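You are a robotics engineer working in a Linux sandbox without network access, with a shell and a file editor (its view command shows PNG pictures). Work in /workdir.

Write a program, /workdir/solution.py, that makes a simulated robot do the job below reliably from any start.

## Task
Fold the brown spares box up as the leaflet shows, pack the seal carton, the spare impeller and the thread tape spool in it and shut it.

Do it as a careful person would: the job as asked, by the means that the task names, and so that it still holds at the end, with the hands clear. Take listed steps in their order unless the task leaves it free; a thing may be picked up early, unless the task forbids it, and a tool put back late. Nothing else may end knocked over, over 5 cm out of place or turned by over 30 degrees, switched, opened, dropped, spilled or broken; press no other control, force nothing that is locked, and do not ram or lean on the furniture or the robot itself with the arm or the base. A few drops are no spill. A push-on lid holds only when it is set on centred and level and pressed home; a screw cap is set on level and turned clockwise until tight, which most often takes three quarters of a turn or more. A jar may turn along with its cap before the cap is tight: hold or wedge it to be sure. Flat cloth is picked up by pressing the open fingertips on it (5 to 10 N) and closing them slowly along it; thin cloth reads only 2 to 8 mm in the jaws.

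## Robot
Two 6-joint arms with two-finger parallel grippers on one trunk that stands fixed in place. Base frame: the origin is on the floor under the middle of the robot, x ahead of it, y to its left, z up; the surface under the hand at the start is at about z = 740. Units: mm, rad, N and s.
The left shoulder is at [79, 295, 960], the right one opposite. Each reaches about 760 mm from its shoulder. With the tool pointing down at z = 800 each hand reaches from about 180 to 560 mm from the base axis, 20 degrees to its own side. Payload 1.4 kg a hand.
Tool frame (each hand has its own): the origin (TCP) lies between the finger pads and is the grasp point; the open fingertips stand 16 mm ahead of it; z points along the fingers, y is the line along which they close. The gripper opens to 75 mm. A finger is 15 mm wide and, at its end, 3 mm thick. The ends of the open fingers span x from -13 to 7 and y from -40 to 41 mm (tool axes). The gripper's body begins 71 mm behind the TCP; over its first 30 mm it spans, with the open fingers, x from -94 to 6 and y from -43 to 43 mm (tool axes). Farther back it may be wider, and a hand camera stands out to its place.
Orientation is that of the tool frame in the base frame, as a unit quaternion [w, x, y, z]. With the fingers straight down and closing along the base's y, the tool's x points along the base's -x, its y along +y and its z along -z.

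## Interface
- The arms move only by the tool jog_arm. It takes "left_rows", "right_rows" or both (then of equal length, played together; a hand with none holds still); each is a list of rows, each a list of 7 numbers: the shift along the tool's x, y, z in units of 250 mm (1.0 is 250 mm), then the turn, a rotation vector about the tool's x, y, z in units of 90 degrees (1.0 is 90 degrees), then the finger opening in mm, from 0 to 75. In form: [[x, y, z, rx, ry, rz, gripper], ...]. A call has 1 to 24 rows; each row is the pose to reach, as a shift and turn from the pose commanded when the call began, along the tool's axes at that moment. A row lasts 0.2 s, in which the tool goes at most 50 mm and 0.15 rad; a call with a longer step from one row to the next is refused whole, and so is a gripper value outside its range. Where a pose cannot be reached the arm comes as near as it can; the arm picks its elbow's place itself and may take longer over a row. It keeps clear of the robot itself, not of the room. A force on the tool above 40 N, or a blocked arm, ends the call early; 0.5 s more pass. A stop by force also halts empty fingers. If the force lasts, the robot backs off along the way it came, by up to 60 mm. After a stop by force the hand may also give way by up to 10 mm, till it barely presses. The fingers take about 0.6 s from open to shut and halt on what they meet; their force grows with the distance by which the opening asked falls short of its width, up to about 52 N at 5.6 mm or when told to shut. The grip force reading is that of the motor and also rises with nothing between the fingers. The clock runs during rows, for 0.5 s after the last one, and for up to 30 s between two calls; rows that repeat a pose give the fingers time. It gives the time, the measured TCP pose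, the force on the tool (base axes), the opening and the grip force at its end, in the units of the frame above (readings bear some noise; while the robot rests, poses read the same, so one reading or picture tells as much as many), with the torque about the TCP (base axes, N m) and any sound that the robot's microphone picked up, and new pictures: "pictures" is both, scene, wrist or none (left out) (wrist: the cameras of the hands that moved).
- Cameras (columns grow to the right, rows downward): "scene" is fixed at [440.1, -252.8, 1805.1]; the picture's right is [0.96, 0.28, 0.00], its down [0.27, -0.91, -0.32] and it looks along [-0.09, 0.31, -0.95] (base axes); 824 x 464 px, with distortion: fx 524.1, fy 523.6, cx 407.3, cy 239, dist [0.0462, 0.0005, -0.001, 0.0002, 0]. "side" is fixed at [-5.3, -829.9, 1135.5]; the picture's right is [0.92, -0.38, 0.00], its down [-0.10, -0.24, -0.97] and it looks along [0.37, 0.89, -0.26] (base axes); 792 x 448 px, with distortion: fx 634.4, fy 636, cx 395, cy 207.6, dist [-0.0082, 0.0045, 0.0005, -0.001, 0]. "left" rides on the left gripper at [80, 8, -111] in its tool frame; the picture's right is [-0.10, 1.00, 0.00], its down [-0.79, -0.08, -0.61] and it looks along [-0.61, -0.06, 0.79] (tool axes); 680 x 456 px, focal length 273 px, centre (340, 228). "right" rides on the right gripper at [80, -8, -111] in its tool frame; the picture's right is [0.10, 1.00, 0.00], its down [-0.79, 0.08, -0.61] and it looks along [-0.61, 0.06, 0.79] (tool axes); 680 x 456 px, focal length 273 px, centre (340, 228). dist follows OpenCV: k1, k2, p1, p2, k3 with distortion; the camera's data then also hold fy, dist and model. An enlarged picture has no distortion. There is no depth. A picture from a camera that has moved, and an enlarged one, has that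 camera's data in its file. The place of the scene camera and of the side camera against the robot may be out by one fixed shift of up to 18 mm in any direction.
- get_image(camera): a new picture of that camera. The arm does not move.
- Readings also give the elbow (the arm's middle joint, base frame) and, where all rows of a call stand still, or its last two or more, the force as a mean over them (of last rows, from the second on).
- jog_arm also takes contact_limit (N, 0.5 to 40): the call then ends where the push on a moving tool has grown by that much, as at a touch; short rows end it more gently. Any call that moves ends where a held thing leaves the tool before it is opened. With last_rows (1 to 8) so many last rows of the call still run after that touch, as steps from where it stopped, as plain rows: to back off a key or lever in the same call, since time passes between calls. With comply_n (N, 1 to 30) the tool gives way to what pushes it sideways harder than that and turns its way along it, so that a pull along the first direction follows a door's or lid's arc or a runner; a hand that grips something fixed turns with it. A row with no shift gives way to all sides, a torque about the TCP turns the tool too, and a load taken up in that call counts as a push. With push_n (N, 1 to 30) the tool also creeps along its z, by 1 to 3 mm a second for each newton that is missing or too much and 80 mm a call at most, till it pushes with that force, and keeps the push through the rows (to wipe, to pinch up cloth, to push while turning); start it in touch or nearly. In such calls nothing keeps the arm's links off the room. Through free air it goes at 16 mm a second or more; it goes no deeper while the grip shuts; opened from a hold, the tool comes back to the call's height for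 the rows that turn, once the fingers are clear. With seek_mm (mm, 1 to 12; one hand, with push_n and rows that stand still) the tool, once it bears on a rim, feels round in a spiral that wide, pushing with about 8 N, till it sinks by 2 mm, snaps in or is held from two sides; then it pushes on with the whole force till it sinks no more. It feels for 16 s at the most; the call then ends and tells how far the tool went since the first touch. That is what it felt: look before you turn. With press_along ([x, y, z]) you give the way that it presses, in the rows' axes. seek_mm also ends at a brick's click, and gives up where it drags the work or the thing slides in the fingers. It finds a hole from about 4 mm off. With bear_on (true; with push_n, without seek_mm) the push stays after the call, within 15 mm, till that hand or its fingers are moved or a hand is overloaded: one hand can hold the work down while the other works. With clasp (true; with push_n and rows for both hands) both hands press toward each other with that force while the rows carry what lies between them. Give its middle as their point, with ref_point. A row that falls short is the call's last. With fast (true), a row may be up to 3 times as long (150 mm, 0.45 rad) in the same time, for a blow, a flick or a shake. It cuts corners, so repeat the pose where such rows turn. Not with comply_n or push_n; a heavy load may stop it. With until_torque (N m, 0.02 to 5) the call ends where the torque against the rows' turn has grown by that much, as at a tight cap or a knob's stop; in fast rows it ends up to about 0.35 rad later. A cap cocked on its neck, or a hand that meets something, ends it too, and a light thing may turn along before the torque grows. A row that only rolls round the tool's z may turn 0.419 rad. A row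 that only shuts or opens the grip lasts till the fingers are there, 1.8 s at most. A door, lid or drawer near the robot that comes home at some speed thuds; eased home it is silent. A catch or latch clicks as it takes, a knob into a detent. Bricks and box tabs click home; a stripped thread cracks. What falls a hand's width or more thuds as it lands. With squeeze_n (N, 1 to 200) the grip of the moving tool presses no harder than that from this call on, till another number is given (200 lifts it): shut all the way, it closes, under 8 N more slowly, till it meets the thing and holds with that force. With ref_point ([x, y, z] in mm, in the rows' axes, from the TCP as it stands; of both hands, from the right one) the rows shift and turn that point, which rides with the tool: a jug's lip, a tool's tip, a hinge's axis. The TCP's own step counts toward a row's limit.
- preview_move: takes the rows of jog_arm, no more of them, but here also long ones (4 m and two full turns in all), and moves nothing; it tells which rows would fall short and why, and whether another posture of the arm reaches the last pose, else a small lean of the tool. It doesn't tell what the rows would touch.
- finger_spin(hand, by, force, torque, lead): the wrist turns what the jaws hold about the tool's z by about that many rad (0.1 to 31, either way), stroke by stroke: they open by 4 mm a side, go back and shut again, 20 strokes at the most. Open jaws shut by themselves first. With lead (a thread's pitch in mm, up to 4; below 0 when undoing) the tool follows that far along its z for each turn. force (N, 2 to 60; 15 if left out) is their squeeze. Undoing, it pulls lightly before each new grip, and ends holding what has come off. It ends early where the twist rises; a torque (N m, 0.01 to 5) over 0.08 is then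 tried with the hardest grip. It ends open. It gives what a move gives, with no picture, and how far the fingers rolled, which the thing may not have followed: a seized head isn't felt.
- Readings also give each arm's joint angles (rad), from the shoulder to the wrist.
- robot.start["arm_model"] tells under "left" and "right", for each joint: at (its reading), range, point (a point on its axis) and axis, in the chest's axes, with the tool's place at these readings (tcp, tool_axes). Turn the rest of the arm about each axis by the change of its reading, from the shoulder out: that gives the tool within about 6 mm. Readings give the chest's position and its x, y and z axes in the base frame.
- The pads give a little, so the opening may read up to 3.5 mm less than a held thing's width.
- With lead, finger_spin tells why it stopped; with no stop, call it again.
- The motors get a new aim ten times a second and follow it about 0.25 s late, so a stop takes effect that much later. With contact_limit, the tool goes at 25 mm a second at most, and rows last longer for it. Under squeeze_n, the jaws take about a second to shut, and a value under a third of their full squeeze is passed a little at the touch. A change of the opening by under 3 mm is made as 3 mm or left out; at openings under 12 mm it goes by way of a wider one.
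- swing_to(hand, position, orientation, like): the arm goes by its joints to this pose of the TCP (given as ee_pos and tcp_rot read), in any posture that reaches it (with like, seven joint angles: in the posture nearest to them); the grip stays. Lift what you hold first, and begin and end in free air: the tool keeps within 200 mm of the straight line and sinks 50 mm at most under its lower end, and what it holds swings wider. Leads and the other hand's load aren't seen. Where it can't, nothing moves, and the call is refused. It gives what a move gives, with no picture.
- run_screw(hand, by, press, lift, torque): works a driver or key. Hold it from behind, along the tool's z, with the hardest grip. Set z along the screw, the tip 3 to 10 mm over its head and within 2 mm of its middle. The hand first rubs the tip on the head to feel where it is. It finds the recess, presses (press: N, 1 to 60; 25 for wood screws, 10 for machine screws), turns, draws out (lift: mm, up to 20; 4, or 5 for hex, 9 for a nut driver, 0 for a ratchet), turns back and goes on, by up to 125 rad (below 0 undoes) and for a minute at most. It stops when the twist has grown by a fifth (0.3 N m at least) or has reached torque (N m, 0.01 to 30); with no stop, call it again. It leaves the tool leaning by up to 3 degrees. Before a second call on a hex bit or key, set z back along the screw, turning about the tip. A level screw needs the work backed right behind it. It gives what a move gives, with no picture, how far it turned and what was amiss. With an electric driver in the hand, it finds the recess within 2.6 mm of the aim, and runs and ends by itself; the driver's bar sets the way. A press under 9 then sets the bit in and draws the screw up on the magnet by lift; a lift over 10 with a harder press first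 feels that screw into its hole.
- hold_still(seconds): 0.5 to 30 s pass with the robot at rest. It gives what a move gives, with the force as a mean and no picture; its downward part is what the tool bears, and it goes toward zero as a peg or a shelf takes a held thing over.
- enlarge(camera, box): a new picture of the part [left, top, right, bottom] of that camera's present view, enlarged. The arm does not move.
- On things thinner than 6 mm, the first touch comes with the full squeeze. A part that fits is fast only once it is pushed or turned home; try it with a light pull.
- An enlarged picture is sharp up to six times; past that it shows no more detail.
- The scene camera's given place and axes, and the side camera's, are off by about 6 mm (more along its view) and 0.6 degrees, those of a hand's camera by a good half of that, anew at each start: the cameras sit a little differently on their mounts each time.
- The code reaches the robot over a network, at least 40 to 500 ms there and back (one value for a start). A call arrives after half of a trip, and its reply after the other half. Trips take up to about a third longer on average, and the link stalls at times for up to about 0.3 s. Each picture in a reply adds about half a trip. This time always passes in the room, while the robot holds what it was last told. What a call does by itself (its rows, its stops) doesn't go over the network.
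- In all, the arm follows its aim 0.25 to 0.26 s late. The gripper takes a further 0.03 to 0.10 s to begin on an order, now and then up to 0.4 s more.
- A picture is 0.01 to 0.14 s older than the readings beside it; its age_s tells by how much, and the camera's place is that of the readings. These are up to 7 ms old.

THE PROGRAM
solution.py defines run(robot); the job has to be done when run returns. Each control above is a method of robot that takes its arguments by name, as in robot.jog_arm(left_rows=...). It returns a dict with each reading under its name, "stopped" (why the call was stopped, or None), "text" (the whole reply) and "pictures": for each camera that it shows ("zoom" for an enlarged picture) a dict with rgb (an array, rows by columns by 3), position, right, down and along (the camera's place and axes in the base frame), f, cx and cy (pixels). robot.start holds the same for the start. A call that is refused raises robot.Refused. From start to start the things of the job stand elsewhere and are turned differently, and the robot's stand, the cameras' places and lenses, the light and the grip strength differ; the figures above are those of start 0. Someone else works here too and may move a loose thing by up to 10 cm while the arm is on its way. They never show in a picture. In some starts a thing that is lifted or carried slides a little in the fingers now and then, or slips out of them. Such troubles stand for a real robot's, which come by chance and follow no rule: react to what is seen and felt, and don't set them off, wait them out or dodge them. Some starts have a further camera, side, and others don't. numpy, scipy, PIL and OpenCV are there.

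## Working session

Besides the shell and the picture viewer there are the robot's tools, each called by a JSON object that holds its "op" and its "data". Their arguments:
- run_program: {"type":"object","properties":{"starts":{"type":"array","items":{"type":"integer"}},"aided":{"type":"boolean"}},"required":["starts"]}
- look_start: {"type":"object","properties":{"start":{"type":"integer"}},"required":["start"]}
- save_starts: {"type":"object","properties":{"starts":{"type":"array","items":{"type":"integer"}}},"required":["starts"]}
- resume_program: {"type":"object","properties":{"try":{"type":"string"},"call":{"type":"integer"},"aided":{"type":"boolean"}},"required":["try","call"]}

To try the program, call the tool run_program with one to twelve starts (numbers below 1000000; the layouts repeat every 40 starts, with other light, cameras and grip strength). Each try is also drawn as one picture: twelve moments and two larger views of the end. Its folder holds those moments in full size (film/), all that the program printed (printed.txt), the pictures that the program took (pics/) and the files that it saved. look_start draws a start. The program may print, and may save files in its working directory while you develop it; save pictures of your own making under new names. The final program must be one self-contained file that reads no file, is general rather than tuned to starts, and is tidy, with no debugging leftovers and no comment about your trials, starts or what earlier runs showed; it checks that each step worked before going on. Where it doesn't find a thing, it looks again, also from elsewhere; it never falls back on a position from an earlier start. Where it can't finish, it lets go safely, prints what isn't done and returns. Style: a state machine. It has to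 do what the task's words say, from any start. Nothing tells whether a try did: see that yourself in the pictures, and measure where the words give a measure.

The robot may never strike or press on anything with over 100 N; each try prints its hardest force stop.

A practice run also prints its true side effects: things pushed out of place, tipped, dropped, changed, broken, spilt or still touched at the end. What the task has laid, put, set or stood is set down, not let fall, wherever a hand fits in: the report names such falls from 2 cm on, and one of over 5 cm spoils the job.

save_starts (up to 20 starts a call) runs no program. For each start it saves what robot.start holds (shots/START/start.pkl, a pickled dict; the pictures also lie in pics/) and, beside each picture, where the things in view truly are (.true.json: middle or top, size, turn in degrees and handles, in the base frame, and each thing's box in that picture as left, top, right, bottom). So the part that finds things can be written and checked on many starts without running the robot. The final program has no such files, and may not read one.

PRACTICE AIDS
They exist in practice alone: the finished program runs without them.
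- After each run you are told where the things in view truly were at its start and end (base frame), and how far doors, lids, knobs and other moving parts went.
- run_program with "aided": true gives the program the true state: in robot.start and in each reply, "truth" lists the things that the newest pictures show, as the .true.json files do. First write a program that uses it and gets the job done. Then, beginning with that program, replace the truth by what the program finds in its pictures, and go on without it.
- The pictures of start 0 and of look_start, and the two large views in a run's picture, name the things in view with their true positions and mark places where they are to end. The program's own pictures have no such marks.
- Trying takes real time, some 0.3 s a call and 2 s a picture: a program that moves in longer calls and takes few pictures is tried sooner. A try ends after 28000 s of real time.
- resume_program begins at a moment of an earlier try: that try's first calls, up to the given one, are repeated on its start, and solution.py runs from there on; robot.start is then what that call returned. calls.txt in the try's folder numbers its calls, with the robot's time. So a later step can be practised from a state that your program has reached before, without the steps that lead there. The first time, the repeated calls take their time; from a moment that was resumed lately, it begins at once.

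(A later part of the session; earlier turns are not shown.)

```bash
cd /workdir && sed -n 326,384p core.py; cat dev.py jd.py dry.py solution.py mont.py
```

```text
    def hide_hull(self, points, place, axes):
        hull = cv2.convexHull(self.pixels(points, place, axes).clip(-3e3, 3e3).astype('i4'))
        cv2.fillConvexPoly(self.hidden, hull, 1)
        cv2.polylines(self.hidden, [hull], True, 1, 12)

    def seek(self, pixels, normals, reach):
        """How far along each normal the card ends, and how sharply."""
        steps = np.arange(-reach - 2, reach + 3)
        where = (pixels[:, None] + steps[None, :, None] * normals[:, None]).transpose(2, 0, 1)[::-1]
        brown = map_coordinates(self.brown, where, order=1, mode='nearest')
        fall = brown[:, :-2] - brown[:, 2:]
        fall[map_coordinates(self.hidden, where, order=0, mode='nearest')[:, 1:-1] > 0] = 0
        steps = steps[1:-1]
        best = (fall * np.exp(-.35 * (steps / reach) ** 2))[:, 1:-1].argmax(1) + 1
        a, b, c = (fall[np.arange(len(fall)), best + k] for k in (-1, 0, 1))
        return steps[best] + np.clip(.5 * (a - c) / np.minimum(a - 2 * b + c, -1e-6), -.5, .5), b

    def finger_apex(self, near):
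        """The end of the dark finger that is expected at this pixel, or None."""
        x, y = int(near[0]) - 25, int(near[1]) - 20
        patch = cv2.GaussianBlur(self.rgb[y:y + 60, x:x + 50].astype('f4'), (0, 0), .6)
        patch = cv2.resize(patch, None, fx=4, fy=4, interpolation=cv2.INTER_CUBIC).max(2)
        dark, bright = np.percentile(patch[-40:], 15), np.percentile(patch[:60], 30)
        mask = cv2.morphologyEx((patch < (dark + bright) / 2).astype('u1'), cv2.MORPH_OPEN, np.ones((7, 7)))
        count, labels, stats, _ = cv2.connectedComponentsWithStats(mask)
        if count < 2 or bright < 1.5 * dark:
            return None
        rows, columns = np.nonzero(labels == 1 + np.argmax(stats[1:, 4]))
        top = rows.min()
        if top < 6:
            return None
        return np.array([x + (columns[rows < top + 8].mean() + .5) / 4 - 1, y + (top + .5) / 4 - 1])


class Belief:
    """A Kalman filter for the joints' offsets, the cameras' mounts, the box's place and its creases' angles."""

    OFFSET = {'left': slice(0, 6), 'right': slice(6, 12)}
    PLAY = {'left': slice(12, 18), 'right': slice(18, 24)}
    MOUNT = {'left': slice(24, 30), 'right': slice(30, 36), 'scene': slice(36, 42)}
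    BOX = slice(42, 45)
    CREASE = {name: 45 + i for i, name in enumerate(NAMES[1:])}
    APEXES = np.array([[5.7, -39.55, 16.5], [5.7, 39.55, 16.5]])

    def __init__(self):
        offsets, mount = rad([1.2, 1.2, 1.2, 2.2, 2, 2.2]), [3, 3, 4.5, .007, .007, .007]
        self.x = np.zeros(59)
        self.P = np.diag(np.r_[offsets, offsets, [1e-4] * 12, mount, mount, [12, 12, 14, .011, .011, .011],
                               [300, 300, 3], [.1] * 14] ** 2)

    def renew(self, index, value, spread):
        """Forgets what was known about some entries."""
        self.x[index] = value
        self.P[index, :] = 0
        self.P[:, index] = 0
        index = np.arange(len(self.x))[index]
        self.P[index, index] = np.square(spread)

from core import *
import pickle
np.set_printoptions(precision=1,suppress=True,linewidth=200)
SH={'left side':'L','right side':'R','front wall':'F','wall top':'T','inner wall':'I','back wall':'B','lid':'lid','lid flap':'flap','left front ear':'LF','right front ear':'RF','left back ear':'LB','right back ear':'RB','left lid wing':'LW','right lid wing':'RW'}
def things(r):
    t=r['truth']; t=t['things'] if isinstance(t,dict) else t
    return {x['name']:x for x in t}
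class Dev:
    """truth helpers"""
    def __init__(s,rig): s.rig=rig; s.ang={}; s.said={}; s.n=0; s.th={}; s.cams={}; s.upd()
    def upd(s):
        for cam in('scene','side'):
            try: r=s.rig.robot.get_image(camera=cam)
            except Exception: continue
            s.cams[cam]=r['pictures'][cam]; d=things(r); s.th.update(d)
            for n,x in d.items():
                if 'now' in x and n[17:] in SH: s.ang[SH[n[17:]]]=round(x['now'],1)
    def loc(s,p): Rb,tb=s.rig.belief.box(); return Rb.T@(p-tb)
    def say(s,t,h=None,pic=None):
        s.upd(); ch={k:v for k,v in s.ang.items() if abs(v-s.said.get(k,0))>.9}; s.said.update(ch); b=s.th['brown spares box']; Rb=s.rig.belief.box()[0]
        a=s.rig.arms.get(h); snd=[l for l in s.rig.reply['text'].split('\n') if 'sound' in l or 'heard' in l]
        print(t,ch,[int(x) for x in b['centre'][:2]],b['yaw'],*(['tilt',b['tilt'],b['centre'][2]] if b['tilt'] else []),*([f"{s.loc(s.rig.tip(h)[0])} F{Rb.T@a.felt} g{a.gap}/{a.squeeze}"] if h else []),*snd)
        if pic: s.pic(*pic)
    def pic(s,at=(0,0,30),half=130,cam='side'):
        Rb,tb=s.rig.belief.box(); P=s.cams[cam]; d=Rb@np.array(at,float)+tb-P['position']; z=d@P['along']; u=P['cx']+P['f']*(d@P['right'])/z; v=P['cy']+P['f']*(d@P['down'])/z
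        w=half*P['f']/z; H,W=P['rgb'].shape[:2]; hh=w*H/W; u=np.clip(u,w,W-w); v=np.clip(v,hh,H-hh)
        r=s.rig.robot.enlarge(camera=cam,box=[int(u-w),int(v-hh),int(u+w),int(v+hh)]); cv2.imwrite(f'e{s.n:02d}_{cam}.png',r['pictures']['zoom']['rgb'][...,::-1]); s.n+=1
    def fit(s,v=None):
        v=v or s.rig.last_view; im=np.clip(v.rgb[...,::-1]*(110/v.rgb.mean())**.7,0,255).astype('u1'); im[v.hidden>0]//=2
        if hasattr(v,'fit'):
            for u,g in zip(*v.fit[1:]): cv2.circle(im,tuple(u.round().astype(int).tolist()),1,(0,255,255) if g else (0,0,255),-1)
        cv2.imwrite(f'e{s.n:02d}_fit.png',im); s.n+=1
    def seed(s):
        b=s.th['brown spares box']; B=s.rig.belief; B.renew(B.BOX,[*b['centre'][:2],rad(b['yaw'])],[2,2,.01]); B.expect(.5,**s.ang)
        for n in('seal carton','spare impeller','thread tape spool'):
            if n in s.th: s.rig.obstacles[n]=shell([-28,-28,-12],[28,28,12])+s.th[n]['centre']
    def leaflet(s,c,yaw): s.rig.obstacles['leaflet']=shell([-210,-96,-133],[210,96,133],15)@turn(Z,rad(yaw)).T+c
    def save(s,name):
        r=s.rig; print('SAVE',name,'call',r.robot.n); rob=r.robot; r.robot=None; lv=r.__dict__.pop('last_view',None); rp=r.reply; r.reply={k:v for k,v in rp.items() if k!='pictures'}
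        pickle.dump((r,rob.n,s.ang,s.th,s.said),open(f'/workdir/state/{name}.pkl','wb')); r.robot=rob; r.last_view=lv
class Count:
    def __init__(s,robot,n=0): s.robot=robot; s.n=n; s.start=robot.start; s.Refused=robot.Refused
    def __getattr__(s,k):
        f=getattr(s.robot,k)
        def g(**kw): s.n+=1; return f(**kw)
        return g
def begin(robot,name=None):
    if name is None:
        r=Rig(Count(robot)); d=Dev(r); d.seed(); return r,d
    r,n,ang,th,said=pickle.load(open(f'/workdir/state/{name}.pkl','rb')); r.robot=Count(robot,n)
    if type(robot).__name__=='Fake':
        for h,a in r.arms.items(): robot.cmd[h]=a.command; robot.q[h]=a.q; robot.g[h]=a.gap
    d=Dev(r); d.ang={**ang,**d.ang}; d.th={**th,**d.th}; d.said=said; return r,d
import sys; sys.path.insert(0,'/workdir')
from dev import *
import job,time
from job import *
def start(robot,name=None):
    r,d=begin(robot,name); f=Folder(r)
    def note(*a,hand=None,truth=False):
        t=' '.join(str(round(x,2) if isinstance(x,float) else x) for x in a)
        d.say(t,hand) if truth else print(t)
    f.note=note
    if name is None:
        for h in HANDS: r.look(h)
    return r,d,f
import sys,pickle,json,runpy,os,io,contextlib
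from dev import *
class Fake:
    Refused=RuntimeError
    def __init__(s,n):
        s.start=pickle.load(open(f'/workdir/shots/{n}/start.pkl','rb')); s.start['truth']=json.load(open(f'/workdir/shots/{n}/pics/000_scene.true.json'))['things']; s.start['stopped']=None
        s.k={h:Chain(s.start,h) for h in HANDS}; s.q={h:s.k[h].q0.copy() for h in s.k}; s.cmd={h:s.k[h].links(s.q[h])[:2] for h in s.k}; s.g={h:75 for h in s.k}; s.n=0
    def rep(s):
        r=dict(s.start); r['pictures']=dict(r['pictures'],zoom=r['pictures']['scene']); s.n+=1
        for h in s.k:
            p,R=s.k[h].links(s.q[h])[:2]; r[h+'_ee_pos']=p; r[h+'_tcp_rot']=np.roll(Rotation.from_matrix(R).as_quat(),1); r[h+'_joint angles']=np.insert(s.q[h],2,0); r[h+'_finger_gap']=s.g[h]
        return r
    def jog_arm(s,**k):
        for h in s.k:
            p0,R0=s.cmd[h]; prev=np.zeros(7)
            for r in k.get(h+'_rows',[]):
                r=np.array(r)
                assert np.linalg.norm(r[:3]-prev[:3])*250<50 and np.linalg.norm(log_rot(exp_rot(r[3:6]*np.pi/2)@exp_rot(prev[3:6]*np.pi/2).T))<.15, ('step',h,r-prev)
                prev=r; s.cmd[h]=p,R=(p0+R0@r[:3]*250,R0@exp_rot(r[3:6]*np.pi/2)); q=s.k[h].solve(p+16*R[:,2],R,0); assert q is not None,('reach',h,p,s.q[h]); s.q[h]=q; s.g[h]=max(r[6],2)
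        return s.rep()
    def __getattr__(s,n): return lambda **k: s.rep()
if __name__=='__main__':
    os.makedirs('/tmp/dry',exist_ok=True); os.chdir('/tmp/dry'); Rig.look=lambda s,h,**k: 1; Dev.fit=Dev.say=Dev.save=Dev.pic=lambda *a,**k:None
    f=io.StringIO(); F=Fake(int(sys.argv[1]))
    try:
        with contextlib.redirect_stdout(f): runpy.run_path('/workdir/solution.py')['run'](F)
    finally: print('calls',F.n,[l[:700] for l in f.getvalue().split('\n') if len(sys.argv)>2 or 'TROUBLE' in l or l.startswith('no')])
import sys; sys.path.insert(0,'/workdir')
from jd import *
def run(robot):
    r,d,f=start(robot,'ears'); B=r.belief; B.expect(2,I=17,T=-3)
    f.roll(); d.pic(); d.save('roll1')
import sys,glob,cv2,numpy as np
d=sorted(glob.glob('runs/*'))[-1] if sys.argv[1]=='-' else glob.glob('runs/'+sys.argv[1]+'*')[0]
cols=int(sys.argv[2]); W=1560//cols; ims=[]
for pat in sys.argv[3:]:
    for f in sorted(glob.glob(d+'/'+pat+'.png')):
        i=cv2.imread(f); i=cv2.resize(i,(W,int(W*.57)),interpolation=cv2.INTER_AREA)
        i=np.clip(i*(110/max(60,i.mean()))**.7,0,255).astype('u1')
        cv2.putText(i,f.split('/')[-1][:-4],(3,14),0,.5,(0,255,255)); ims.append(i)
while len(ims)%cols: ims.append(0*ims[0])
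cv2.imwrite('m.png',np.vstack([np.hstack(ims[i:i+cols]) for i in range(0,len(ims),cols)]))
```

```bash
cd /workdir && sed -n 1,290p job.py
```

```text
import itertools
from core import *

# ---------------------------------------------------------------- ways of laying a hand on the box
# A pose is the place of the fingertips and the tool's axes, in the box frame.

FLAT_WIDTH = {'L': 54.7, 'R': 54.7, 'F': 55, 'I': 52.6, 'flap': 46.1, 'LW': 46, 'RW': 46}


def sin(angle):
    return np.sin(rad(angle))


def cos(angle):
    return np.cos(rad(angle))


def heading(angle):
    return np.array([cos(angle), sin(angle), 0])


def between(a, b, step):
    """Values from after a up to b, no more than step apart."""
    return np.linspace(a, b, int(abs(b - a) / step) + 2)[1:]


def springs_back_to(angle):
    """Where a crease comes to rest after it was held at this angle."""
    return 0.635 * angle - 6


class Way:
    """One way to do a step: its cost, its telling poses with their finger openings, and the panels it touches."""

    cost, touches, rests = 0, (), ('base',)

    def keys(self):
        raise NotImplementedError


class Across(Way):
    """The jaws across the crease of a panel that lies flat: x runs outward from the crease, w up."""

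    def __init__(self, name, side, lean, along=0):
        _, point, out, _ = PANELS[name]
        self.name, self.width, self.out = name, FLAT_WIDTH[name], np.array([*out, 0.])
        self.axis = np.cross(self.out, Z)
        self.origin = np.array([*point, 6 * abs(sin(lean))]) + along * self.axis
        self.R = upright(side * self.axis, lean)
        self.outer = np.sign(self.R[:, 1] @ self.out)
        self.cost, self.touches, self.rests = 0.3 * abs(lean) + 0.1 * abs(along), (name,), ('base', name)
        self.label = (name, side, lean, along)

    def pose(self, x, w, tilt, y=0):
        """The point that lies y outward of the middle between the tips is at (x, w); the hand tilts inward."""
        R = turn(self.axis, rad(tilt)) @ self.R
        return self.origin + x * self.out + w * Z - y * self.outer * R[:, 1], R

    def polar(self, radius, angle):
        """The shut fingers lie along the panel."""
        return self.pose(radius * cos(angle), CARD / 2 + radius * sin(angle), angle - 90)


class Pinch(Across):
    """The inner finger holds the crease down while the outer one takes the edge up."""

    TILT = 42

    def keys(self):
        return [(self.pose(20, 30, -4), 75), (self.pose(20, 0, -4), 75), (self.pose(0, 3, self.TILT, -26), 52),
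                (self.pose(5, 45, 5, -37), 75)]


class Swing(Across):
    """The fingers take the lifted edge by its faces and turn it past upright."""

    TILT, TOP = -25, 128

    def keys(self):
        return [(self.pose(self.width + 14, 40, self.TILT, 16), 32), (self.pose(self.width - 8, 6, self.TILT, 16), 32),
                (self.polar(self.width - 14, self.TOP), 3), (self.polar(self.width + 15, 75), 40)]


class Stand(Across):
    """Both of these."""

    TILT, TOP = None, None

    def __init__(self, *args):
        super().__init__(*args)
        self.pinch, self.swing = Pinch(*args), Swing(*args)

    def keys(self):
        return self.pinch.keys() + self.swing.keys()


class Grasp(Way):
    """The fingers take a standing side, or one of its ears, by its faces from above."""

    def __init__(self, name, angles, flip, lean):
        self.name, self.angles, self.touches, self.cost = name, angles, (name, name[0]), 0.3 * abs(lean)
        up = np.array([1. if name[0] == 'R' else -1., 0, 0])
        self.point = 121 * up + {'': 0, 'B': 98, 'F': -98}[name[1:]] * Y + CARD / 2 * Z
        self.R = turn(Z, rad(lean)) @ np.array([flip * Y, np.cross(-up, flip * Y), -up]).T
        self.label = (name, flip, lean)

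    def pose(self, back=0, **angles):
        R, t = panel_poses({**self.angles, **angles})[self.name]
        return R @ (self.point - back * self.R[:, 2]) + t, R @ self.R

    def keys(self):
        return [(self.pose(40), 36), (self.pose(), 36)]


class EarTurn(Grasp):
    """The jaws come down already turned a little; shutting them brings the ear there."""

    SIDE, FIRST, TOP = 84, 22, 138

    def at(self, angle, back=0):
        return self.pose(back, **{self.name[0]: self.SIDE, self.name: angle})

    def first(self, back=0):
        return self.pose(back, **{self.name: max(self.FIRST, self.angles[self.name])})

    def keys(self):
        return [(self.first(40), 62), (self.first(), 62), (self.at(80), 3), (self.at(self.TOP), 3), (self.at(80, 40), 24)]


class Hold(Way):
    """Both fingertips press the blank on the bench."""

    GAP = 70

    def __init__(self, panel, v, direction, lean):
        self.tip = np.array([0, v, CARD + 6 * abs(sin(lean))])
        self.R, self.cost, self.rests = upright(heading(direction), lean), 0.15 * abs(lean), ('base', panel)
        self.label = (panel, v, direction, lean)

    def pose(self, up=0):
        return self.tip + up * Z, self.R

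    def keys(self):
        return [(self.pose(), self.GAP), (self.pose(30), self.GAP)]


def holds(*spots):
    return [Hold(*spot, direction, lean) for spot in spots for direction in range(0, 360, 30) for lean in (-15, 0, 20, 36)]


class Roll(Across):
    """The inner finger pushes the front wall up and its inner wall over; then the outer one backs the wall."""

    def __init__(self, side, lean, along=0):
        super().__init__('F', side, lean, along)
        self.touches, self.rests = ('F', 'T', 'I'), ('base', 'F', 'I')

    def at(self, wall, bend, tilt, gap, off=0):
        """The inner fingertip on the inner wall, near its edge; `bend` is that of both top creases together."""
        def ray(angle):
            return np.array([cos(angle), sin(angle)])
        slope = wall + bend
        edge = 55 * ray(wall) + 6.9 * ray(wall + bend / 2) + 52.6 * ray(slope) + 1.5 * ray(slope - 90) + [0, 1.5]
        back = min(11, edge[1] - 6) * ray(max(slope, 102 + tilt))
        return self.pose(*(edge - back + [off, 0]), tilt, -gap / 2 - 1.5), gap

    PATH = [(0, 22, -28, 0), (15, 38, -28, 0), (35, 45, -25, 0), (60, 45, -20, 30), (85, 48, -15, 60), (90, 70, -15, 75),
            (90, 95, -15, 72)]

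    def keys(self):
        return [self.at(0, 45, -28, 0, 25)] + [self.at(*k) for k in self.PATH] + [(self.pose(-3.5, 20, 2), 12), (self.pose(-3.5, 80, 2), 40)]


def panel_points(angles, names=NAMES):
    return np.vstack([FACES[name] @ R.T + t for name, (R, t) in panel_poses(angles).items() if name in names])


def place_frames(places):
    """Rotations and shifts of box frames from rows of x, y and yaw."""
    places = np.atleast_2d(places)
    return Rotation.from_euler('z', places[:, 2:]).as_matrix(), np.c_[places[:, :2], np.full(len(places), BENCH)]


def outline_of(points):
    """The points that stand out when seen from above."""
    return points[cv2.convexHull(points[:, :2].astype('f4'), returnPoints=False).ravel()]


def other(hand):
    return HANDS[hand == 'left']


# ---------------------------------------------------------------- where to do a step

class Planner:
    """Finds a hand and a way for a step, and a place for the box at which there is one."""

    GRID = np.array(list(itertools.product(range(250, 640, 20), range(-320, 340, 25), rad(np.arange(0, 360, 10.)))))

    def __init__(self, rig):
        self.rig, self.belief = rig, rig.belief
        self.edge = 150
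        self.rest = {hand: (np.array([250, y, 960.]), upright(-X)) for hand, y in zip(HANDS, (480, -480))}
        self.resting = {hand: arm.chain.surface(arm.chain.solve(*self.rest[hand]), 75, True) for hand, arm in rig.arms.items()}

    def clear_of_box(self, ways):
        """Those ways in which the hand keeps off the panels that it is not to touch."""
        angles, trees, kept = self.belief.angles(), {}, []
        for way in ways:
            if way.touches not in trees:
                points = panel_points(angles, [name for name in NAMES if name not in way.touches])
                trees[way.touches] = cKDTree(np.vstack([points[points[:, 2] > 12], [0, 0, 1e4]]))
            poses, way.gaps = zip(*way.keys())
            way.tips, way.turns = map(np.array, zip(*poses))
            way.points = np.vstack([(hand_points(gap) - TIP * Z) @ R.T + tip for (tip, R), gap in zip(poses, way.gaps)])
            bodies = way.points.reshape(len(poses), -1, 3)[:, -len(HAND_BODY):]
            room = trees[way.touches].query(way.points, distance_upper_bound=20)[0].min()
            if room > 6 and bodies[..., 2].min() > 10:
                way.penalty = way.cost + 20 - min(room, 20)
                way.outline = np.vstack([outline_of(way.points), outline_of(way.points[abs(way.points[:, 2] - 102) < 30])])
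                kept.append(way)
        return kept

    def joints(self, hand, way, places):
        R, t = place_frames(places)
        tips = np.einsum('nij,kj->nki', R, way.tips) + t[:, None]
        q, room = self.rig.arms[hand].chain.inverse(tips, R[:, None] @ way.turns, self.belief.offsets(hand))
        return q, room.min(1)

    def on_bench(self, places, names):
        corners = panel_points({}, names)[::7]
        R, t = place_frames(places)
        return (R[:, 0] @ corners.T + t[:, :1]).min(1) > self.edge - 10

    def room(self, points, places):
        """How far points that go with the box stay from the robot's trunk and from all else."""
        R, t = place_frames(places)
        points = np.einsum('nij,kj->nki', R, points) + t[:, None]
        tree = cKDTree(np.vstack([[0, 0, 1e4], *self.rig.obstacles.values()]))
        return np.minimum(tree.query(points, distance_upper_bound=30)[0], trunk_distance(points)).min(1)

    def free(self, places):
        return self.room(panel_points(self.belief.angles())[::9], places)

    def best(self, hand, ways, place, avoid, wanted):
        """The best of the ways for this hand, with its worth and the room that the arm sweeps."""
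        chain, found = self.rig.arms[hand].chain, (-np.inf, None, None)
        tree = cKDTree(np.vstack([avoid, *self.rig.obstacles.values()]))
        tried = []
        for way in ways:
            q, room = self.joints(hand, way, place)
            if room[0] > wanted and self.on_bench(place, way.rests)[0]:
                tried.append((min(100 * room[0], 30) - way.penalty, q[0], way))
        for worth, qs, way in sorted(tried, key=lambda entry: -entry[0]):
            if worth <= found[0]:
                break
            room = min(self.rig.clearance(hand, q, gap, tree, False) for q, gap in zip(qs, way.gaps))
            if room > 8 + 60 * wanted and worth + min(room - 30, 0) > found[0]:
                found = worth + min(room - 30, 0), way, np.vstack([chain.surface(q, g, True) for q, g in zip(qs, way.gaps)])
        return found

    def at(self, place, steps, holding, wanted):
        """The working hand, its way for each step and the other hand's hold; or None."""
        choices = []
        for hand in HANDS:
            found = [self.best(hand, ways, place, self.resting[other(hand)], wanted) for ways in steps]
            if all(way for _, way, _ in found):
                swept = np.vstack([points for _, _, points in found])
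                worth, hold, _ = self.best(other(hand), holding, place, swept, wanted) if holding else (30, None, None)
                if hold or not holding:
                    choices.append((min(worth, *[f[0] for f in found]), hand, [f[1] for f in found], hold))
        return max(choices, key=lambda choice: choice[0])[1:] if choices else None

    def reaches(self, hand, ways, places, wanted):
        good, supported = np.zeros(len(places), bool), {}
        for way in ways:
            if way.rests not in supported:
                supported[way.rests] = self.on_bench(places, way.rests)
            left = np.flatnonzero(~good & supported[way.rests])
            left = left[self.joints(hand, way, places[left])[1] > wanted] if len(left) else left
            if len(left):
                good[left] = self.room(way.outline, places[left]) > 10 + 60 * wanted
        return good

    def path(self, goal):
        start = self.belief.x[Belief.BOX]
        change = goal - start
        change[2] = (change[2] + np.pi) % (2 * np.pi) - np.pi
        count = int(max(np.linalg.norm(change[:2]) / 14, abs(change[2]) / .06)) + 2
        return start + np.linspace(0, 1, count)[:, None] * change
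```

```bash
cd /workdir && sed -n 290,530p job.py
```

```text
        return start + np.linspace(0, 1, count)[:, None] * change

    def carrier(self, grasps, path):
        """A hand and a grasp that drag the box along this path, or None."""
        room = self.free(path)
        if (room < np.minimum(room[0] - 1, 12)).any() or not self.on_bench(path, ('base',))[1:].all():
            return None
        tried = [(min(100 * self.joints(hand, way, path)[1].min(), 30) - way.penalty, hand, way)
                 for hand in HANDS for way in grasps]
        for _, hand, way in sorted(tried, key=lambda entry: -entry[0]):
            q, room = self.joints(hand, way, path[::-1][::3])
            tree = cKDTree(np.vstack([self.resting[other(hand)], *self.rig.obstacles.values()]))
            if self.joints(hand, way, path)[1].min() > .1 and min(self.rig.clearance(hand, k, 36, tree) for k in q[:, 1]) > 15:
                return hand, way
        return None

    def station(self, steps, holding, grasps, wanted):
        """The nearest place at which the steps can be done, as a path to it with the hand and grasp that drag it."""
        change = self.GRID - self.belief.x[Belief.BOX]
        distance = np.hypot(np.linalg.norm(change[:, :2], axis=1), 150 * ((change[:, 2] + np.pi) % (2 * np.pi) - np.pi))
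        for places in np.array_split(self.GRID[np.argsort(distance)], 30):
            places = places[self.on_bench(places, ('base',))]
            places = places[self.free(places) > 18] if len(places) else places
            good = np.zeros(len(places), bool)
            for hand in HANDS:
                left = np.flatnonzero(~good)
                for who, ways in [(hand, ways) for ways in steps] + [(other(hand), holding)] * bool(holding):
                    left = left[self.reaches(who, ways, places[left], wanted)] if len(left) else left
                good[left] = True
            for place in places[good][:40]:
                path = self.path(place)
                carrier = self.carrier(grasps, path)
                if carrier and self.at(place, steps, holding, wanted):
                    return (path, *carrier)
        return None


# ---------------------------------------------------------------- the steps

class Folder:
    """Folds the box."""

    def __init__(self, rig):
        self.rig, self.belief, self.planner = rig, rig.belief, Planner(rig)

    def note(self, *args, **options):
        pass

    def leg(self, pose, **options):
        R, t = self.belief.box()
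        return dict(tip=R @ pose[0] + t, R=R @ pose[1], **options)

    def approach(self, hand, pose, grip):
        """Goes to a pose by the box and looks at it from there."""
        self.rig.travel(hand, **self.leg(pose), grip=grip)
        return self.rig.look(hand)

    def park(self, hand):
        tip, R = self.planner.rest[hand]
        if np.linalg.norm(self.rig.tip(hand)[0] - tip) > 40:
            self.rig.travel(hand, tip, R, 75)

    def dwell(self, seconds):
        self.rig.take(self.rig.robot.hold_still(seconds=seconds))

    def has_card(self, hand):
        return 1 < self.rig.arms[hand].gap < 5

    def prepare(self, steps, holding=None):
        """Chooses how to do some steps, having first dragged the box to where they can be done."""
        planner = self.planner
        steps = [planner.clear_of_box(ways) for ways in steps]
        holding = holding and planner.clear_of_box(holding)
        for wanted in (.12, .08, .06):
            choice = planner.at(self.belief.x[Belief.BOX], steps, holding, wanted)
            angles = self.belief.angles()
            grasps = planner.clear_of_box([Grasp(name, angles, flip, lean) for name in 'LR' if angles[name] > 55
                                           for flip in (1, -1) for lean in (-28, -14, 0, 14, 28)])
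            move = choice is None and grasps and planner.station(steps, holding, grasps, 2 * wanted)
            if move:
                self.drag(*move)
                choice = planner.at(self.belief.x[Belief.BOX], steps, holding, .06)
            if choice:
                self.note('plan', choice[0], [w.label for w in choice[1]], choice[2] and choice[2].label)
                self.park(other(choice[0]))
                return choice
        raise Trouble('there is no place at which the hands reach the box')

    def drag(self, path, hand, way):
        rig = self.rig
        self.note('drag', hand, way.label, path[-1, :2], deg(path[-1, 2]))
        self.park(other(hand))
        self.approach(hand, way.pose(40), 36)
        way.angles = self.belief.angles()
        rig.move(hand, self.leg(way.pose(), step=10), dict(grip=0, rows=5))
        held = self.has_card(hand)
        if held:
            way.angles[way.name] = max(way.angles[way.name], 80)
            rows = rig.line(hand, **self.leg(way.pose()), rows=2)
            for place in self.planner.path(path[-1])[1:]:
                self.belief.x[Belief.BOX] = place
                rows += rig.line(hand, **self.leg(way.pose()))
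            rig.play({hand: rows})
        rig.move(hand, dict(grip=30, rows=4), self.leg(way.pose(45)), dict(grip=75, rows=2))
        self.belief.box_nudged(5, 2)
        self.note('dragged', held, rig.look(hand), self.belief.x[Belief.BOX][:2], deg(self.belief.x[44]), truth=True)

    def hold(self, hand, way):
        self.approach(hand, way.pose(30), way.GAP)
        self.rig.move(hand, self.leg(way.pose(6)), self.leg(way.pose(-2), step=3))
        self.rig.move(hand, self.leg(way.pose(), force=-12 * Z))

    def let_go(self, hand, way):
        self.rig.move(hand, dict(force=0 * Z), self.leg(way.pose(30)))

    def measure(self, hand, spread=8, **expected):
        """Looks how far the creases stand after a step that may also have nudged the box."""
        self.belief.expect(spread, **expected)
        self.belief.box_nudged()
        found = self.rig.look(hand)
        self.note(' seen', {n: f'{self.belief.angles()[n]:.0f}+-{self.belief.spread(n):.1f}' for n in expected}, f'fit {found:.2f}', truth=True)

    def pinch(self, hand, way):
        """Lifts the edge of a flat panel so that it stays off the bench."""
        rig, arm, width, tilt = self.rig, self.rig.arms[hand], way.width, -4
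        middle = width + 5 - 37.5

        def tilting_moment():
            moment = arm.moment - np.cross(TIP * arm.pose[1][:, 2] / 1000, arm.felt)
            return -moment @ self.belief.box()[0] @ way.axis

        def rolled(tilt, gap, press):
            return self.leg(way.pose(middle - gap / 2, 3, tilt, -gap / 2), force=-press * Z, finger=-way.outer * gap / 2)

        self.approach(hand, way.pose(middle, 30, tilt), 75)
        rig.move(hand, self.leg(way.pose(middle, 8, tilt)), self.leg(way.pose(middle, -1.5, tilt), step=3))
        rig.move(hand, self.leg(way.pose(middle, 1, tilt), force=-16 * Z))
        for count in range(16):     # until both fingertips bear
            outer_bears = tilting_moment() <= -.3
            if count and not outer_bears:
                break
            tilt += .5 if outer_bears else -2
            rig.move(hand, self.leg(way.pose(middle, 1, tilt), rows=2))
        if tilting_moment() > .1:
            tilt -= .5
            rig.move(hand, self.leg(way.pose(middle, 1, tilt), rows=2))
        rig.move(hand, dict(grip=width + 14, rows=2))
        rig.move(hand, dict(grip=width + 9, rows=2))
        rig.move(hand, dict(grip=width - 8, rows=8), squeeze_n=14)
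        gap, gaps, level = arm.gap, [arm.gap], tilt
        for goal in (20, 32, way.TILT):
            rig.move(hand, *[rolled(t, gap, min(16, 8 / sin(max(t, 1)))) for t in between(tilt, goal, 4)])
            tilt = goal
            gaps.append(arm.gap)
            if arm.gap < width - 6:
                break
        else:
            self.dwell(4)
        self.note('pinched', level, count, gaps, truth=True)
        rig.move(hand, *[rolled(t, gap, 16) for t in between(tilt, 20, 5)])
        arm.grip = arm.gap
        rig.move(hand, dict(grip=75, force=0 * Z, rows=3), self.leg(way.pose(middle - gap / 2, 25, 15, -37)),
                 self.leg(way.pose(5, 45, 5, -37)), squeeze_n=200)
        self.measure(hand, **{way.name: 18})

    def swing(self, hand, way):
        """Takes a lifted panel by its faces and bends it so far that it stays nearly upright."""
        rig, tilt = self.rig, way.TILT
        angle = self.belief.angles()[way.name]
        edge_x, edge_w = way.width * cos(angle), way.width * sin(angle)
        depth = min((edge_w - 6) / cos(tilt), 18)
        x, w, radius = edge_x + depth * sin(tilt), edge_w - depth * cos(tilt), way.width - depth

        def outer_tip(x, w, **options):
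            return self.leg(way.pose(x, w, tilt, 16), **options)

        self.approach(hand, way.pose(x + 22, edge_w + 20, tilt, 16), 32)
        rig.move(hand, outer_tip(x + 10, w + 3, step=8), outer_tip(x + 6, w, step=4), outer_tip(x - 1, w, step=3))
        rig.move(hand, dict(grip=0, rows=5), squeeze_n=10)
        rig.move(hand, self.leg(way.polar(radius - 1, 90 + tilt), step=4), dict(rows=2), squeeze_n=200)
        angle = 90 + tilt
        if self.has_card(hand):
            rig.move(hand, *[self.leg(way.polar(radius, a), force=-3 * Z) for a in between(angle, way.TOP, 4)])
            self.dwell(12)
            self.note(' swung', hand=hand, truth=True)
            angle = springs_back_to(way.TOP)
            rig.move(hand, *[self.leg(way.polar(radius, a), force=0 * Z) for a in between(way.TOP, angle, 4)])
        held = self.has_card(hand)
        rig.move(hand, dict(grip=24, rows=4), self.leg(way.polar(way.width + 15, angle)), dict(grip=75, rows=2))
        self.measure(hand, 3 if held else 15, **{way.name: angle if held else 20})

    def lift_edge(self, hand, way):
        for _ in range(5):
            if self.belief.angles()[way.name] > 14:
                return
            self.pinch(hand, way)
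        raise Trouble(f'the edge of panel {way.name} does not come up')

    def stand(self, *names):
        """Stands up whichever of these flat panels is handiest."""
        hand, (way,), _ = self.prepare([[Stand(name, side, lean) for name in names for side in (1, -1) for lean in (-12, 0, 12, 25)]])
        self.lift_edge(hand, way.pinch)
        self.swing(hand, way.swing)
        return way.name

    def turn_an_ear(self, names):
        angles = self.belief.angles()
        hand, (way,), hold = self.prepare([[EarTurn(name, angles, flip, lean) for name in names for flip in (1, -1)
                                            for lean in (-12, 0, 12)]], holds(('F', -82), ('B', 100), ('lid', 180)))
        self.park(hand)
        self.hold(other(hand), hold)
        self.turn_ear(hand, way)
        self.let_go(other(hand), hold)
        return way.name

    def turn_ear(self, hand, way):
        rig, side = self.rig, way.name[0]
        self.approach(hand, way.first(40), 62)
        way.angles = self.belief.angles()
        start, rest = max(way.FIRST, way.angles[way.name]), springs_back_to(way.TOP)
        rig.move(hand, self.leg(way.first(), step=10), dict(grip=0, rows=7))
        rig.move(hand, self.leg(way.at(start), rows=2), *[self.leg(way.at(a)) for a in between(start, way.TOP, 5)])
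        self.dwell(12)
        rig.move(hand, *[self.leg(way.at(a)) for a in between(way.TOP, rest, 5)])
        rig.move(hand, dict(grip=24, rows=4), self.leg(way.at(rest, 40)), dict(grip=75, rows=2))
        self.measure(hand, 3, **{way.name: rest, side: way.angles[side]})

    def roll(self):
        rig = self.rig
        hand, (way,), hold = self.prepare([[Roll(side, lean) for side in (1, -1) for lean in (-12, 0, 12, 25)]],
                                          holds(('B', 100), ('lid', 150)))
        self.park(hand)
        self.hold(other(hand), hold)
        path = np.array(way.PATH, float)
        self.approach(hand, way.at(0, 45, *path[0, 2:], 25)[0], 0)
        path[0, 1] = self.belief.angles()['I']
        rig.move(hand, self.leg(way.at(*path[0], 12)[0], step=8), self.leg(way.at(*path[0])[0], step=4))
        for a, b in zip(path, path[1:]):
            rig.move(hand, *[self.leg(pose, grip=gap) for pose, gap in (way.at(*k) for k in np.linspace(a, b, 6)[1:])])
            self.note(' roll', b, self.belief.box()[0].T @ (rig.tip(hand)[0] - self.leg(way.at(*b)[0])['tip']), hand=hand, truth=True)
        return hand, way, hold
```

```bash
cd /workdir && cat fold.py; ls state runs | head -80
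```

```text
from dev import *
import itertools
WIDTH={'L':54.7,'R':54.7,'I':52.6,'flap':46.1,'LW':46,'RW':46}
class Crease:
    def __init__(s,rig,name,hand,side,lean,along=0):
        s.rig,s.name,s.hand,s.lean,s.W,s.side=rig,name,hand,lean,WIDTH[name],side
        _,p,o,_=PANELS[name]; s.out=np.array([*o,0.]); s.ax=np.cross(s.out,Z); s.P=np.array([*p,0.])+along*s.ax
        s.R0=upright(side*s.ax,lean); s.outer=np.sign(s.R0[:,1]@s.out); s.sync()
    def sync(s): s.Rb,s.tb=s.rig.belief.box()
    def R(s,a): return s.Rb@turn(s.ax,rad(a))@s.R0
    def at(s,x,w): return s.tb+s.Rb@(s.P+x*s.out+(w+6*abs(np.sin(rad(s.lean))))*Z)
    def pose(s,x,w,a,y=0,**k):
        """the point y outward of the middle between the tips lies at (x,w)"""
        R=s.R(a); return dict(tip=s.at(x,w)-y*s.outer*R[:,1],R=R,**k)
    def polar(s,r,th,a,y=0,**k): return s.pose(r*np.cos(rad(th)),1.5+r*np.sin(rad(th)),a,y,**k)
    def now(s):
        t,R=s.rig.tip(s.hand); d=s.Rb.T@(t-s.tb)-s.P; y=s.Rb.T@R[:,1]*s.outer
        return np.array([d@s.out,d[2]-6*abs(np.sin(rad(s.lean))),deg(np.arctan2(y[2],y@s.out))])
    def moment(s):
        a=s.rig.arms[s.hand]; return -(a.moment-np.cross(TIP*a.pose[1][:,2]/1000,a.felt))@s.Rb@s.ax
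    def ramp(s,th,a=0,s0=14,up=0,**k):
        """the slanted edge (or the tip) on the panel's outer face at angle th"""
        R=s.Rb@turn(s.ax,rad(a))@turn(s.out,rad(-s.side*s.lean))@upright(s.out)
        r,sl=(s.W,s0) if th<135+a else (s.W-s0,0); c,n=np.cos(rad(th)),np.sin(rad(th))
        E=s.tb+s.Rb@(s.P+(r*c+1.5*n)*s.out+(1.5+r*n-1.5*c+up)*Z)
        return dict(tip=E-R@[-5-.7*sl,0,-.715*sl],R=R,**k)
def score(rig,h,ks,tree):
    ch=rig.arms[h].chain; q,m=ch.inverse(np.array([k['tip'] for k,g in ks]),np.array([k['R'] for k,g in ks]))
    return -1 if m.min()<.06 else min(100*m.min(),*[rig.clearance(h,x,g,tree,False) for x,(k,g) in zip(q,ks)])
def choose(rig,name,keys,hands=HANDS,alongs=(0,),leans=(-12,0,12,25),tilts=(0,)):
    best=(-1,None)
    for h in hands:
        tree=rig.surroundings(h,False)
        for side,lean,al,a in itertools.product((1,-1),leans,alongs,tilts):
            c=Crease(rig,name,h,side,lean,al); c.a=a; sc=score(rig,h,keys(c),tree)
            if sc>0 and sc+30-abs(lean)*.3-abs(a)*.3>best[0]: best=(sc+30-abs(lean)*.3-abs(a)*.3,c)
    if best[1] is None: raise Trouble('no way for '+name)
    c=best[1]; print('choose',name,c and (c.hand,c.side,c.lean,c.a),round(best[0]-30)); return c
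def keys(c): return [(c.pose(20,0,-3),75),(c.pose(-5,3,42,-27),55),(c.pose(c.W-5,0,-28,20),40),(c.pose(c.W+14,42,-25,16),40),(c.polar(30,128,38),0)]
def rkeys(c): return [(c.ramp(70,c.a),0),(c.ramp(70,c.a,up=25),0),(c.ramp(160,c.a),0)]
def pinch(c,d,top=42,N=14,D=16,a=-4):
    r=c.rig; H=c.hand; arm=r.arms[H]; W=c.W
    r.travel(H,**c.pose(W+5-37.5,30,a),grip=75); r.look(H); c.sync(); x=W+5-37.5
    r.move(H,c.pose(x,8,a),c.pose(x,-1.5,a,step=3)); n0=c.now()
    r.move(H,c.pose(x,1,a,force=-D*Z)); ms=[]
    for i in range(16):
        m=c.moment(); ms.append(round(m,2))
        if m>-.3 and i: break
        a+=.5 if m<=-.3 else -2; r.move(H,c.pose(x,1,a,rows=2))
    if m>.1: a-=.5; r.move(H,c.pose(x,1,a,rows=2))
    r.move(H,dict(grip=W+14,rows=2)); r.move(H,dict(grip=W+9,rows=2))
    r.move(H,dict(grip=W-8,rows=5),squeeze_n=N); gs=[arm.gap]
    for i in range(4):
        r.move(H,dict(rows=1)); gs.append(arm.gap)
        if gs[-2]-gs[-1]<.5 and arm.gap<W+7: break
    g=arm.gap; xi=x-g/2
    for t in (20,32,top):
        a0=c.now()[2]; n=int((t-a0)/4)+1
        r.move(H,*[c.pose(xi,3,a0+(t-a0)*i/n,-g/2,force=-min(D,8/np.sin(rad(max(t,1))))*Z,finger=-c.outer*g/2) for i in range(1,n+1)]); gs.append(arm.gap)
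        if arm.gap<W-7: break
    r.robot.hold_still(seconds=4); d.say(f'pinched level {a} n{len(ms)} gaps {gs}')
    r.move(H,*[c.pose(xi,3,t,-g/2,force=-D*Z,finger=-c.outer*g/2) for t in np.linspace(t,22,5)[1:]])
    arm.grip=arm.gap; r.move(H,dict(grip=75,force=0*Z,rows=3),c.pose(xi,25,15,-37),c.pose(xi+10,45,5,-37),squeeze_n=200); seen(c,d,18)
def seen(c,d,guess):
    r=c.rig; r.belief.expect(**{c.name:guess}); r.belief.box_nudged(); f=r.look(c.hand); c.sync()
    d.say(f' seen {r.belief.angles()[c.name]:.1f}+-{r.belief.spread(c.name):.1f} fit {f:.2f}')
def scoop(c,d,a=-25):
    r=c.rig; H=c.hand; arm=r.arms[H]; W=c.W; th=r.belief.angles()[c.name]; al=rad(90+a); g=32
    ex,ew=W*np.cos(rad(th)),W*np.sin(rad(th))            # the edge's lower corner
    s=min((ew-6)/np.sin(al),22); tx,tw=ex-s*np.cos(al),ew-s*np.sin(al)
    r.travel(H,**c.pose(tx+22,ew+20,a,g/2),grip=g); r.look(H); c.sync()
    r.move(H,c.pose(tx+10,tw+3,a,g/2,step=8),c.pose(tx+6,tw,a,g/2,step=4),c.pose(tx-1,tw,a,g/2,step=3))
    r.move(H,dict(grip=0,rows=5),squeeze_n=10)
    r.move(H,c.polar(W-s-1,90+a,a,step=4),dict(rows=2),squeeze_n=200); d.say(f' scooped s={s:.0f} {c.now()}',H)
    return W-s
def swing(c,d,rr,a0,a1,press=3):
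    r=c.rig; H=c.hand
    r.move(H,*[c.polar(rr,90+a,a,force=-press*Z) for a in np.linspace(a0,a1,int(abs(a1-a0)/4)+2)[1:]]); d.say(f' swung {c.now()}',H)
def stand(c,d,top=38):
    r=c.rig; H=c.hand
    for i in range(4):
        if r.belief.angles()[c.name]<14: pinch(c,d)
    rr=scoop(c,d); swing(c,d,rr,-25,top); r.robot.hold_still(seconds=12); a=.59*(90+top)-90; swing(c,d,rr,top,a,0)
    r.move(H,dict(grip=24,rows=4),c.polar(c.W+15,90+a,a),dict(grip=75,rows=2)); seen(c,d,90+a)
def press(c,d,top,N=9):
    a=c.a; r=c.rig; H=c.hand; t0=r.belief.angles()[c.name]; out=c.Rb@c.out
    r.travel(H,**c.ramp(t0,a,up=25),grip=0); r.look(H); c.sync(); t0=r.belief.angles()[c.name]
    def F(th):
        tau=min(6*(th-t0+8),400); cs,n=np.cos(rad(th)),np.sin(rad(th)); v=min(N,tau/(45*max(-cs,1e-3)))
        return -v*Z-out*np.clip((tau+v*c.W*cs)/(c.W*n),0,.5*v)
    r.move(H,c.ramp(t0,a,up=3,step=8),c.ramp(t0,a,step=2)); th=t0
    for t in (t0+5,100,125,top):
        r.move(H,*[c.ramp(x,a,force=F(x)) for x in np.linspace(th,t,int((t-th)/4)+2)[1:]]); th=t
        d.say(f' press {t:.0f} err {c.Rb.T@(r.tip(H)[0]-c.ramp(t,a)["tip"])}',H)
    r.robot.hold_still(seconds=12); d.say(' held',H); t1=.635*top-5
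    r.move(H,*[c.ramp(x,a,force=F(x)*min(1,(x-t1)/25)) for x in np.linspace(top,t1,14)[1:]],c.ramp(t1,a,up=25),dict(grip=75,rows=2)); seen(c,d,t1)
def park(r,H): r.travel(H,np.array([330,330*(1 if H=='left' else -1),950.]),upright(-X),75)
def tilted(cam,toward,lean): return turn(np.cross(Z,toward),rad(lean))@upright(cam)
def way(a): return np.array([np.cos(rad(a)),np.sin(rad(a)),0])
def swept(rig,h,ks): return np.vstack([rig.arms[h].chain.surface(rig.arms[h].chain.inverse(k['tip'],k['R'])[0],g) for k,g in ks])
def boxpts(rig,skip=()):
    Rb,tb=rig.belief.box(); return np.vstack([(FACES[n]@R.T+t)@Rb.T+tb for n,(R,t) in panel_poses(rig.belief.angles()).items() if n not in skip])
def pick(rig,h,variants,pts,what=''):
    """variants: (penalty, keys, data)"""
    tree=cKDTree(np.vstack([pts,*rig.obstacles.values()])); ch=rig.arms[h].chain; L=[]
    for pen,ks,data in variants:
        m=ch.inverse(np.array([k['tip'] for k,g in ks]),np.array([k['R'] for k,g in ks]))[1].min()
        if m>.06: L.append((min(100*m,30)-pen,pen,ks,data))
    best=(-99,None,None)
    for top,pen,ks,data in sorted(L,key=lambda x:-x[0]):
        if top<=best[0]: break
        sc=min(score(rig,h,ks,tree),30)
        if sc>5 and sc-pen>best[0]: best=(sc-pen,ks,data)
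    print('pick',what,h,round(best[0]),best[2]); return best[1:]
FLAT=('base','F','T','I','B','lid')
def hold(rig,h,spots,avoid,gap=60,leans=(0,15,30,42),N=12):
    def pose(u,v,a,lean,cam,up=0,**k):
        Rb,tb=rig.belief.box(); return dict(tip=tb+Rb@[u,v,3+up+6*np.sin(rad(lean))],R=Rb@tilted(cam*way(a),way(a),lean),**k)
    V=[(lean*.1+i,[(pose(*s,a,lean,cam),gap),(pose(*s,a,lean,cam,30),gap)],(*s,a,lean,cam)) for i,s in enumerate(spots) for a in range(0,360,15) for lean in leans for cam in(1,-1) if cam>0 or 0<lean<20]
    ks,p=pick(rig,h,V,np.vstack([avoid,boxpts(rig,FLAT)]),'holder')
    rig.travel(h,**pose(*p,30),grip=gap); rig.look(h); rig.move(h,pose(*p,6),pose(*p,-2,step=3)); rig.move(h,pose(*p,0,force=-N*Z))
def unhold(rig,h):
    t,R=rig.arms[h].chain.tip(rig.aim(h)); rig.move(h,dict(force=0*Z),dict(tip=t+30*Z))
FING=hand_points(0)[:4*len(FINGER)]-TIP*Z
def earpose(rig,n,R0,th,off=0,up=0,**k):
    Rb,tb=rig.belief.box(); A=rig.belief.angles(); su,sv=(1 if n[0]=='R' else -1),(1 if n[1]=='B' else -1)
    R,t=panel_poses({n[0]:A[n[0]]+10*np.cos(rad(th))*np.clip(th/30,0,1),n:th})[n]; P=FING@R0.T@R; low=P[su*P[:,0]<20]
    return dict(tip=tb+Rb@(R@[su*(119+up),sv*103,-low[:,2].max()-off]+t),R=Rb@R0,**k)
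def earplan(rig,h,n):
    Rb,tb=rig.belief.box(); su,sv=(1 if n[0]=='R' else -1),(1 if n[1]=='B' else -1); mid=deg(np.arctan2(-sv*np.sin(1.2),-su*np.cos(1.2)))
    home=Rb.T@(rig.arms[h].chain.foot-tb)-[su*86,sv*63,0]; home=unit(home*[1,1,0]); V=[]
    for lean in(0,12,24):
        for roll in range(-180,180,30):
            R0=tilted(way(mid+roll),home,lean); V.append((lean*.3+abs(roll)*.08,[(earpose(rig,n,R0,0,12,35),0)]+[(earpose(rig,n,R0,t,12*(t==0)),0) for t in(0,45,90,135)],(lean,roll)))
    ks,(lean,roll)=pick(rig,h,V,boxpts(rig,(n,n[0])),n); return ks,tilted(way(mid+roll),home,lean)
def ear(rig,d,h,n,R0,top=135):
    t0=rig.belief.angles()[n]; rig.travel(h,**earpose(rig,n,R0,t0,12,35),grip=0); f=rig.look(h)
    rig.move(h,earpose(rig,n,R0,t0,12)); th=t0
    for t in(45,90,top):
        rig.move(h,*[earpose(rig,n,R0,x) for x in np.linspace(th,t,6)[1:]]); th=t; d.say(f' ear {t} err {rig.belief.box()[0].T@(rig.tip(h)[0]-earpose(rig,n,R0,t)["tip"])}',h)
    rig.robot.hold_still(seconds=10)
    rig.move(h,*[earpose(rig,n,R0,x) for x in np.linspace(top,60,8)[1:]],earpose(rig,n,R0,60,0,45),dict(grip=75,rows=2))
    rig.belief.expect(**{n:.59*top,n[0]:rig.belief.angles()[n[0]]}); rig.belief.box_nudged(3,1); f=rig.look(h); A=rig.belief.angles(); d.say(f' seen {A[n]:.0f}+-{rig.belief.spread(n):.1f} {A[n[0]]:.0f} fit {f:.2f}')
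runs:
003_start4
004_start16
005_start16
006_start16
007_start16
008_start13
009_start1
010_start1
011_start1
011_start19
011_start7
012_start1
013_start1
014_start1
015_start1
016_start1
017_start1
018_start1
019_start1
020_start11
020_start8
021_start11
022_start13
023_start11
023_start21
024_start11
024_start21
025_start13
026_start13
027_start13
027_start9
028_start13
029_start13
030_start13
031_start13
032_start13
033_start13
034_start10
035_start10
036_start10
037_start10
038_start10
039_start10

state:
a.pkl
b.pkl
ears.pkl
earsB.pkl
earsF.pkl
roll1.pkl
sides.pkl
standL.pkl
standR.pkl
```

```bash
cd /workdir && ls runs/039_start10 && cat runs/039_start10/printed.txt | cut -c1-300; ls start0/pics
```

```text
calls.txt
e00_side.png
film
film.png
pics
printed.txt
solution.py
drag left ('R', 1, 0) [370.  30.] 50.0
dragged True 0.84 [373.6  29.2] 50.31 {'T': -1.4, 'I': 23.5} [382, 26] 51.0
plan right [('F', 1, 25, 0)] ('B', 100, 0, 20)
 roll [ 15.  38. -28.   0.] [-0.9 -6.6 -3.8] {'B': 3.6, 'F': 4.5, 'T': 3.7, 'I': 37.7} [382, 27] 51.0 tilt 4 746.0 [  -0.9 -163.1   48.2] F[ 3.7 -3.8 -1.2] g0.0/35.9
 roll [ 35.  45. -25.   0.] [ -0.6 -13.1  -3.8] {'B': 6.8, 'F': 10.0, 'T': 8.8, 'I': 51.4} [382, 27] 51.0 tilt 7 749.0 [  -0.6 -138.4   77.7] F[ 0.3 -3.2  0.8] g0.0/35.0
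 roll [ 60.  45. -20.  30.] [ -0.6 -17.8  -1.1] {'B': 9.3, 'F': 21.4, 'T': 12.9, 'I': 69.6} [381, 27] 51.0 tilt 9 752.0 [  -0.6 -118.9   92.4] F[ 0.9 -4.   0.6] g29.4/0.0
 roll [ 85.  48. -15.  60.] [ 0.6 -7.9  0.4] {'B': 2.0, 'LF': 83.7, 'F': 72.6, 'T': 9.0, 'RF': 84.0, 'I': 60.1} [382, 27] 51.0 tilt 2 744.0 [  0.6 -80.   89.1] F[ 1.7 -3.1  0.8] g59.8/0.1
 roll [ 90.  70. -15.  75.] [ 1.  -6.5  7.8] {'B': -0.0, 'LF': 90.0, 'L': 73.6, 'F': 86.9, 'RF': 88.8, 'I': 59.1} [382, 27] 51.0 [  1.  -68.2  78. ] F[-0.4 -1.4  3. ] g74.8/0.1
 roll [ 90.  95. -15.  72.] [ 0.6 -2.1 16.2] {'LF': 99.7, 'L': 74.8, 'F': 92.3, 'RF': 98.3, 'I': 65.1} [382, 27] 51.0 [  0.6 -58.2  68. ] F[-2.8 -1.   5.9] g72.0/0.2
SAVE roll1 call 299
000_left.json
000_left.png
000_right.json
000_right.png
000_scene.json
000_scene.png
000_side.json
000_side.png
```

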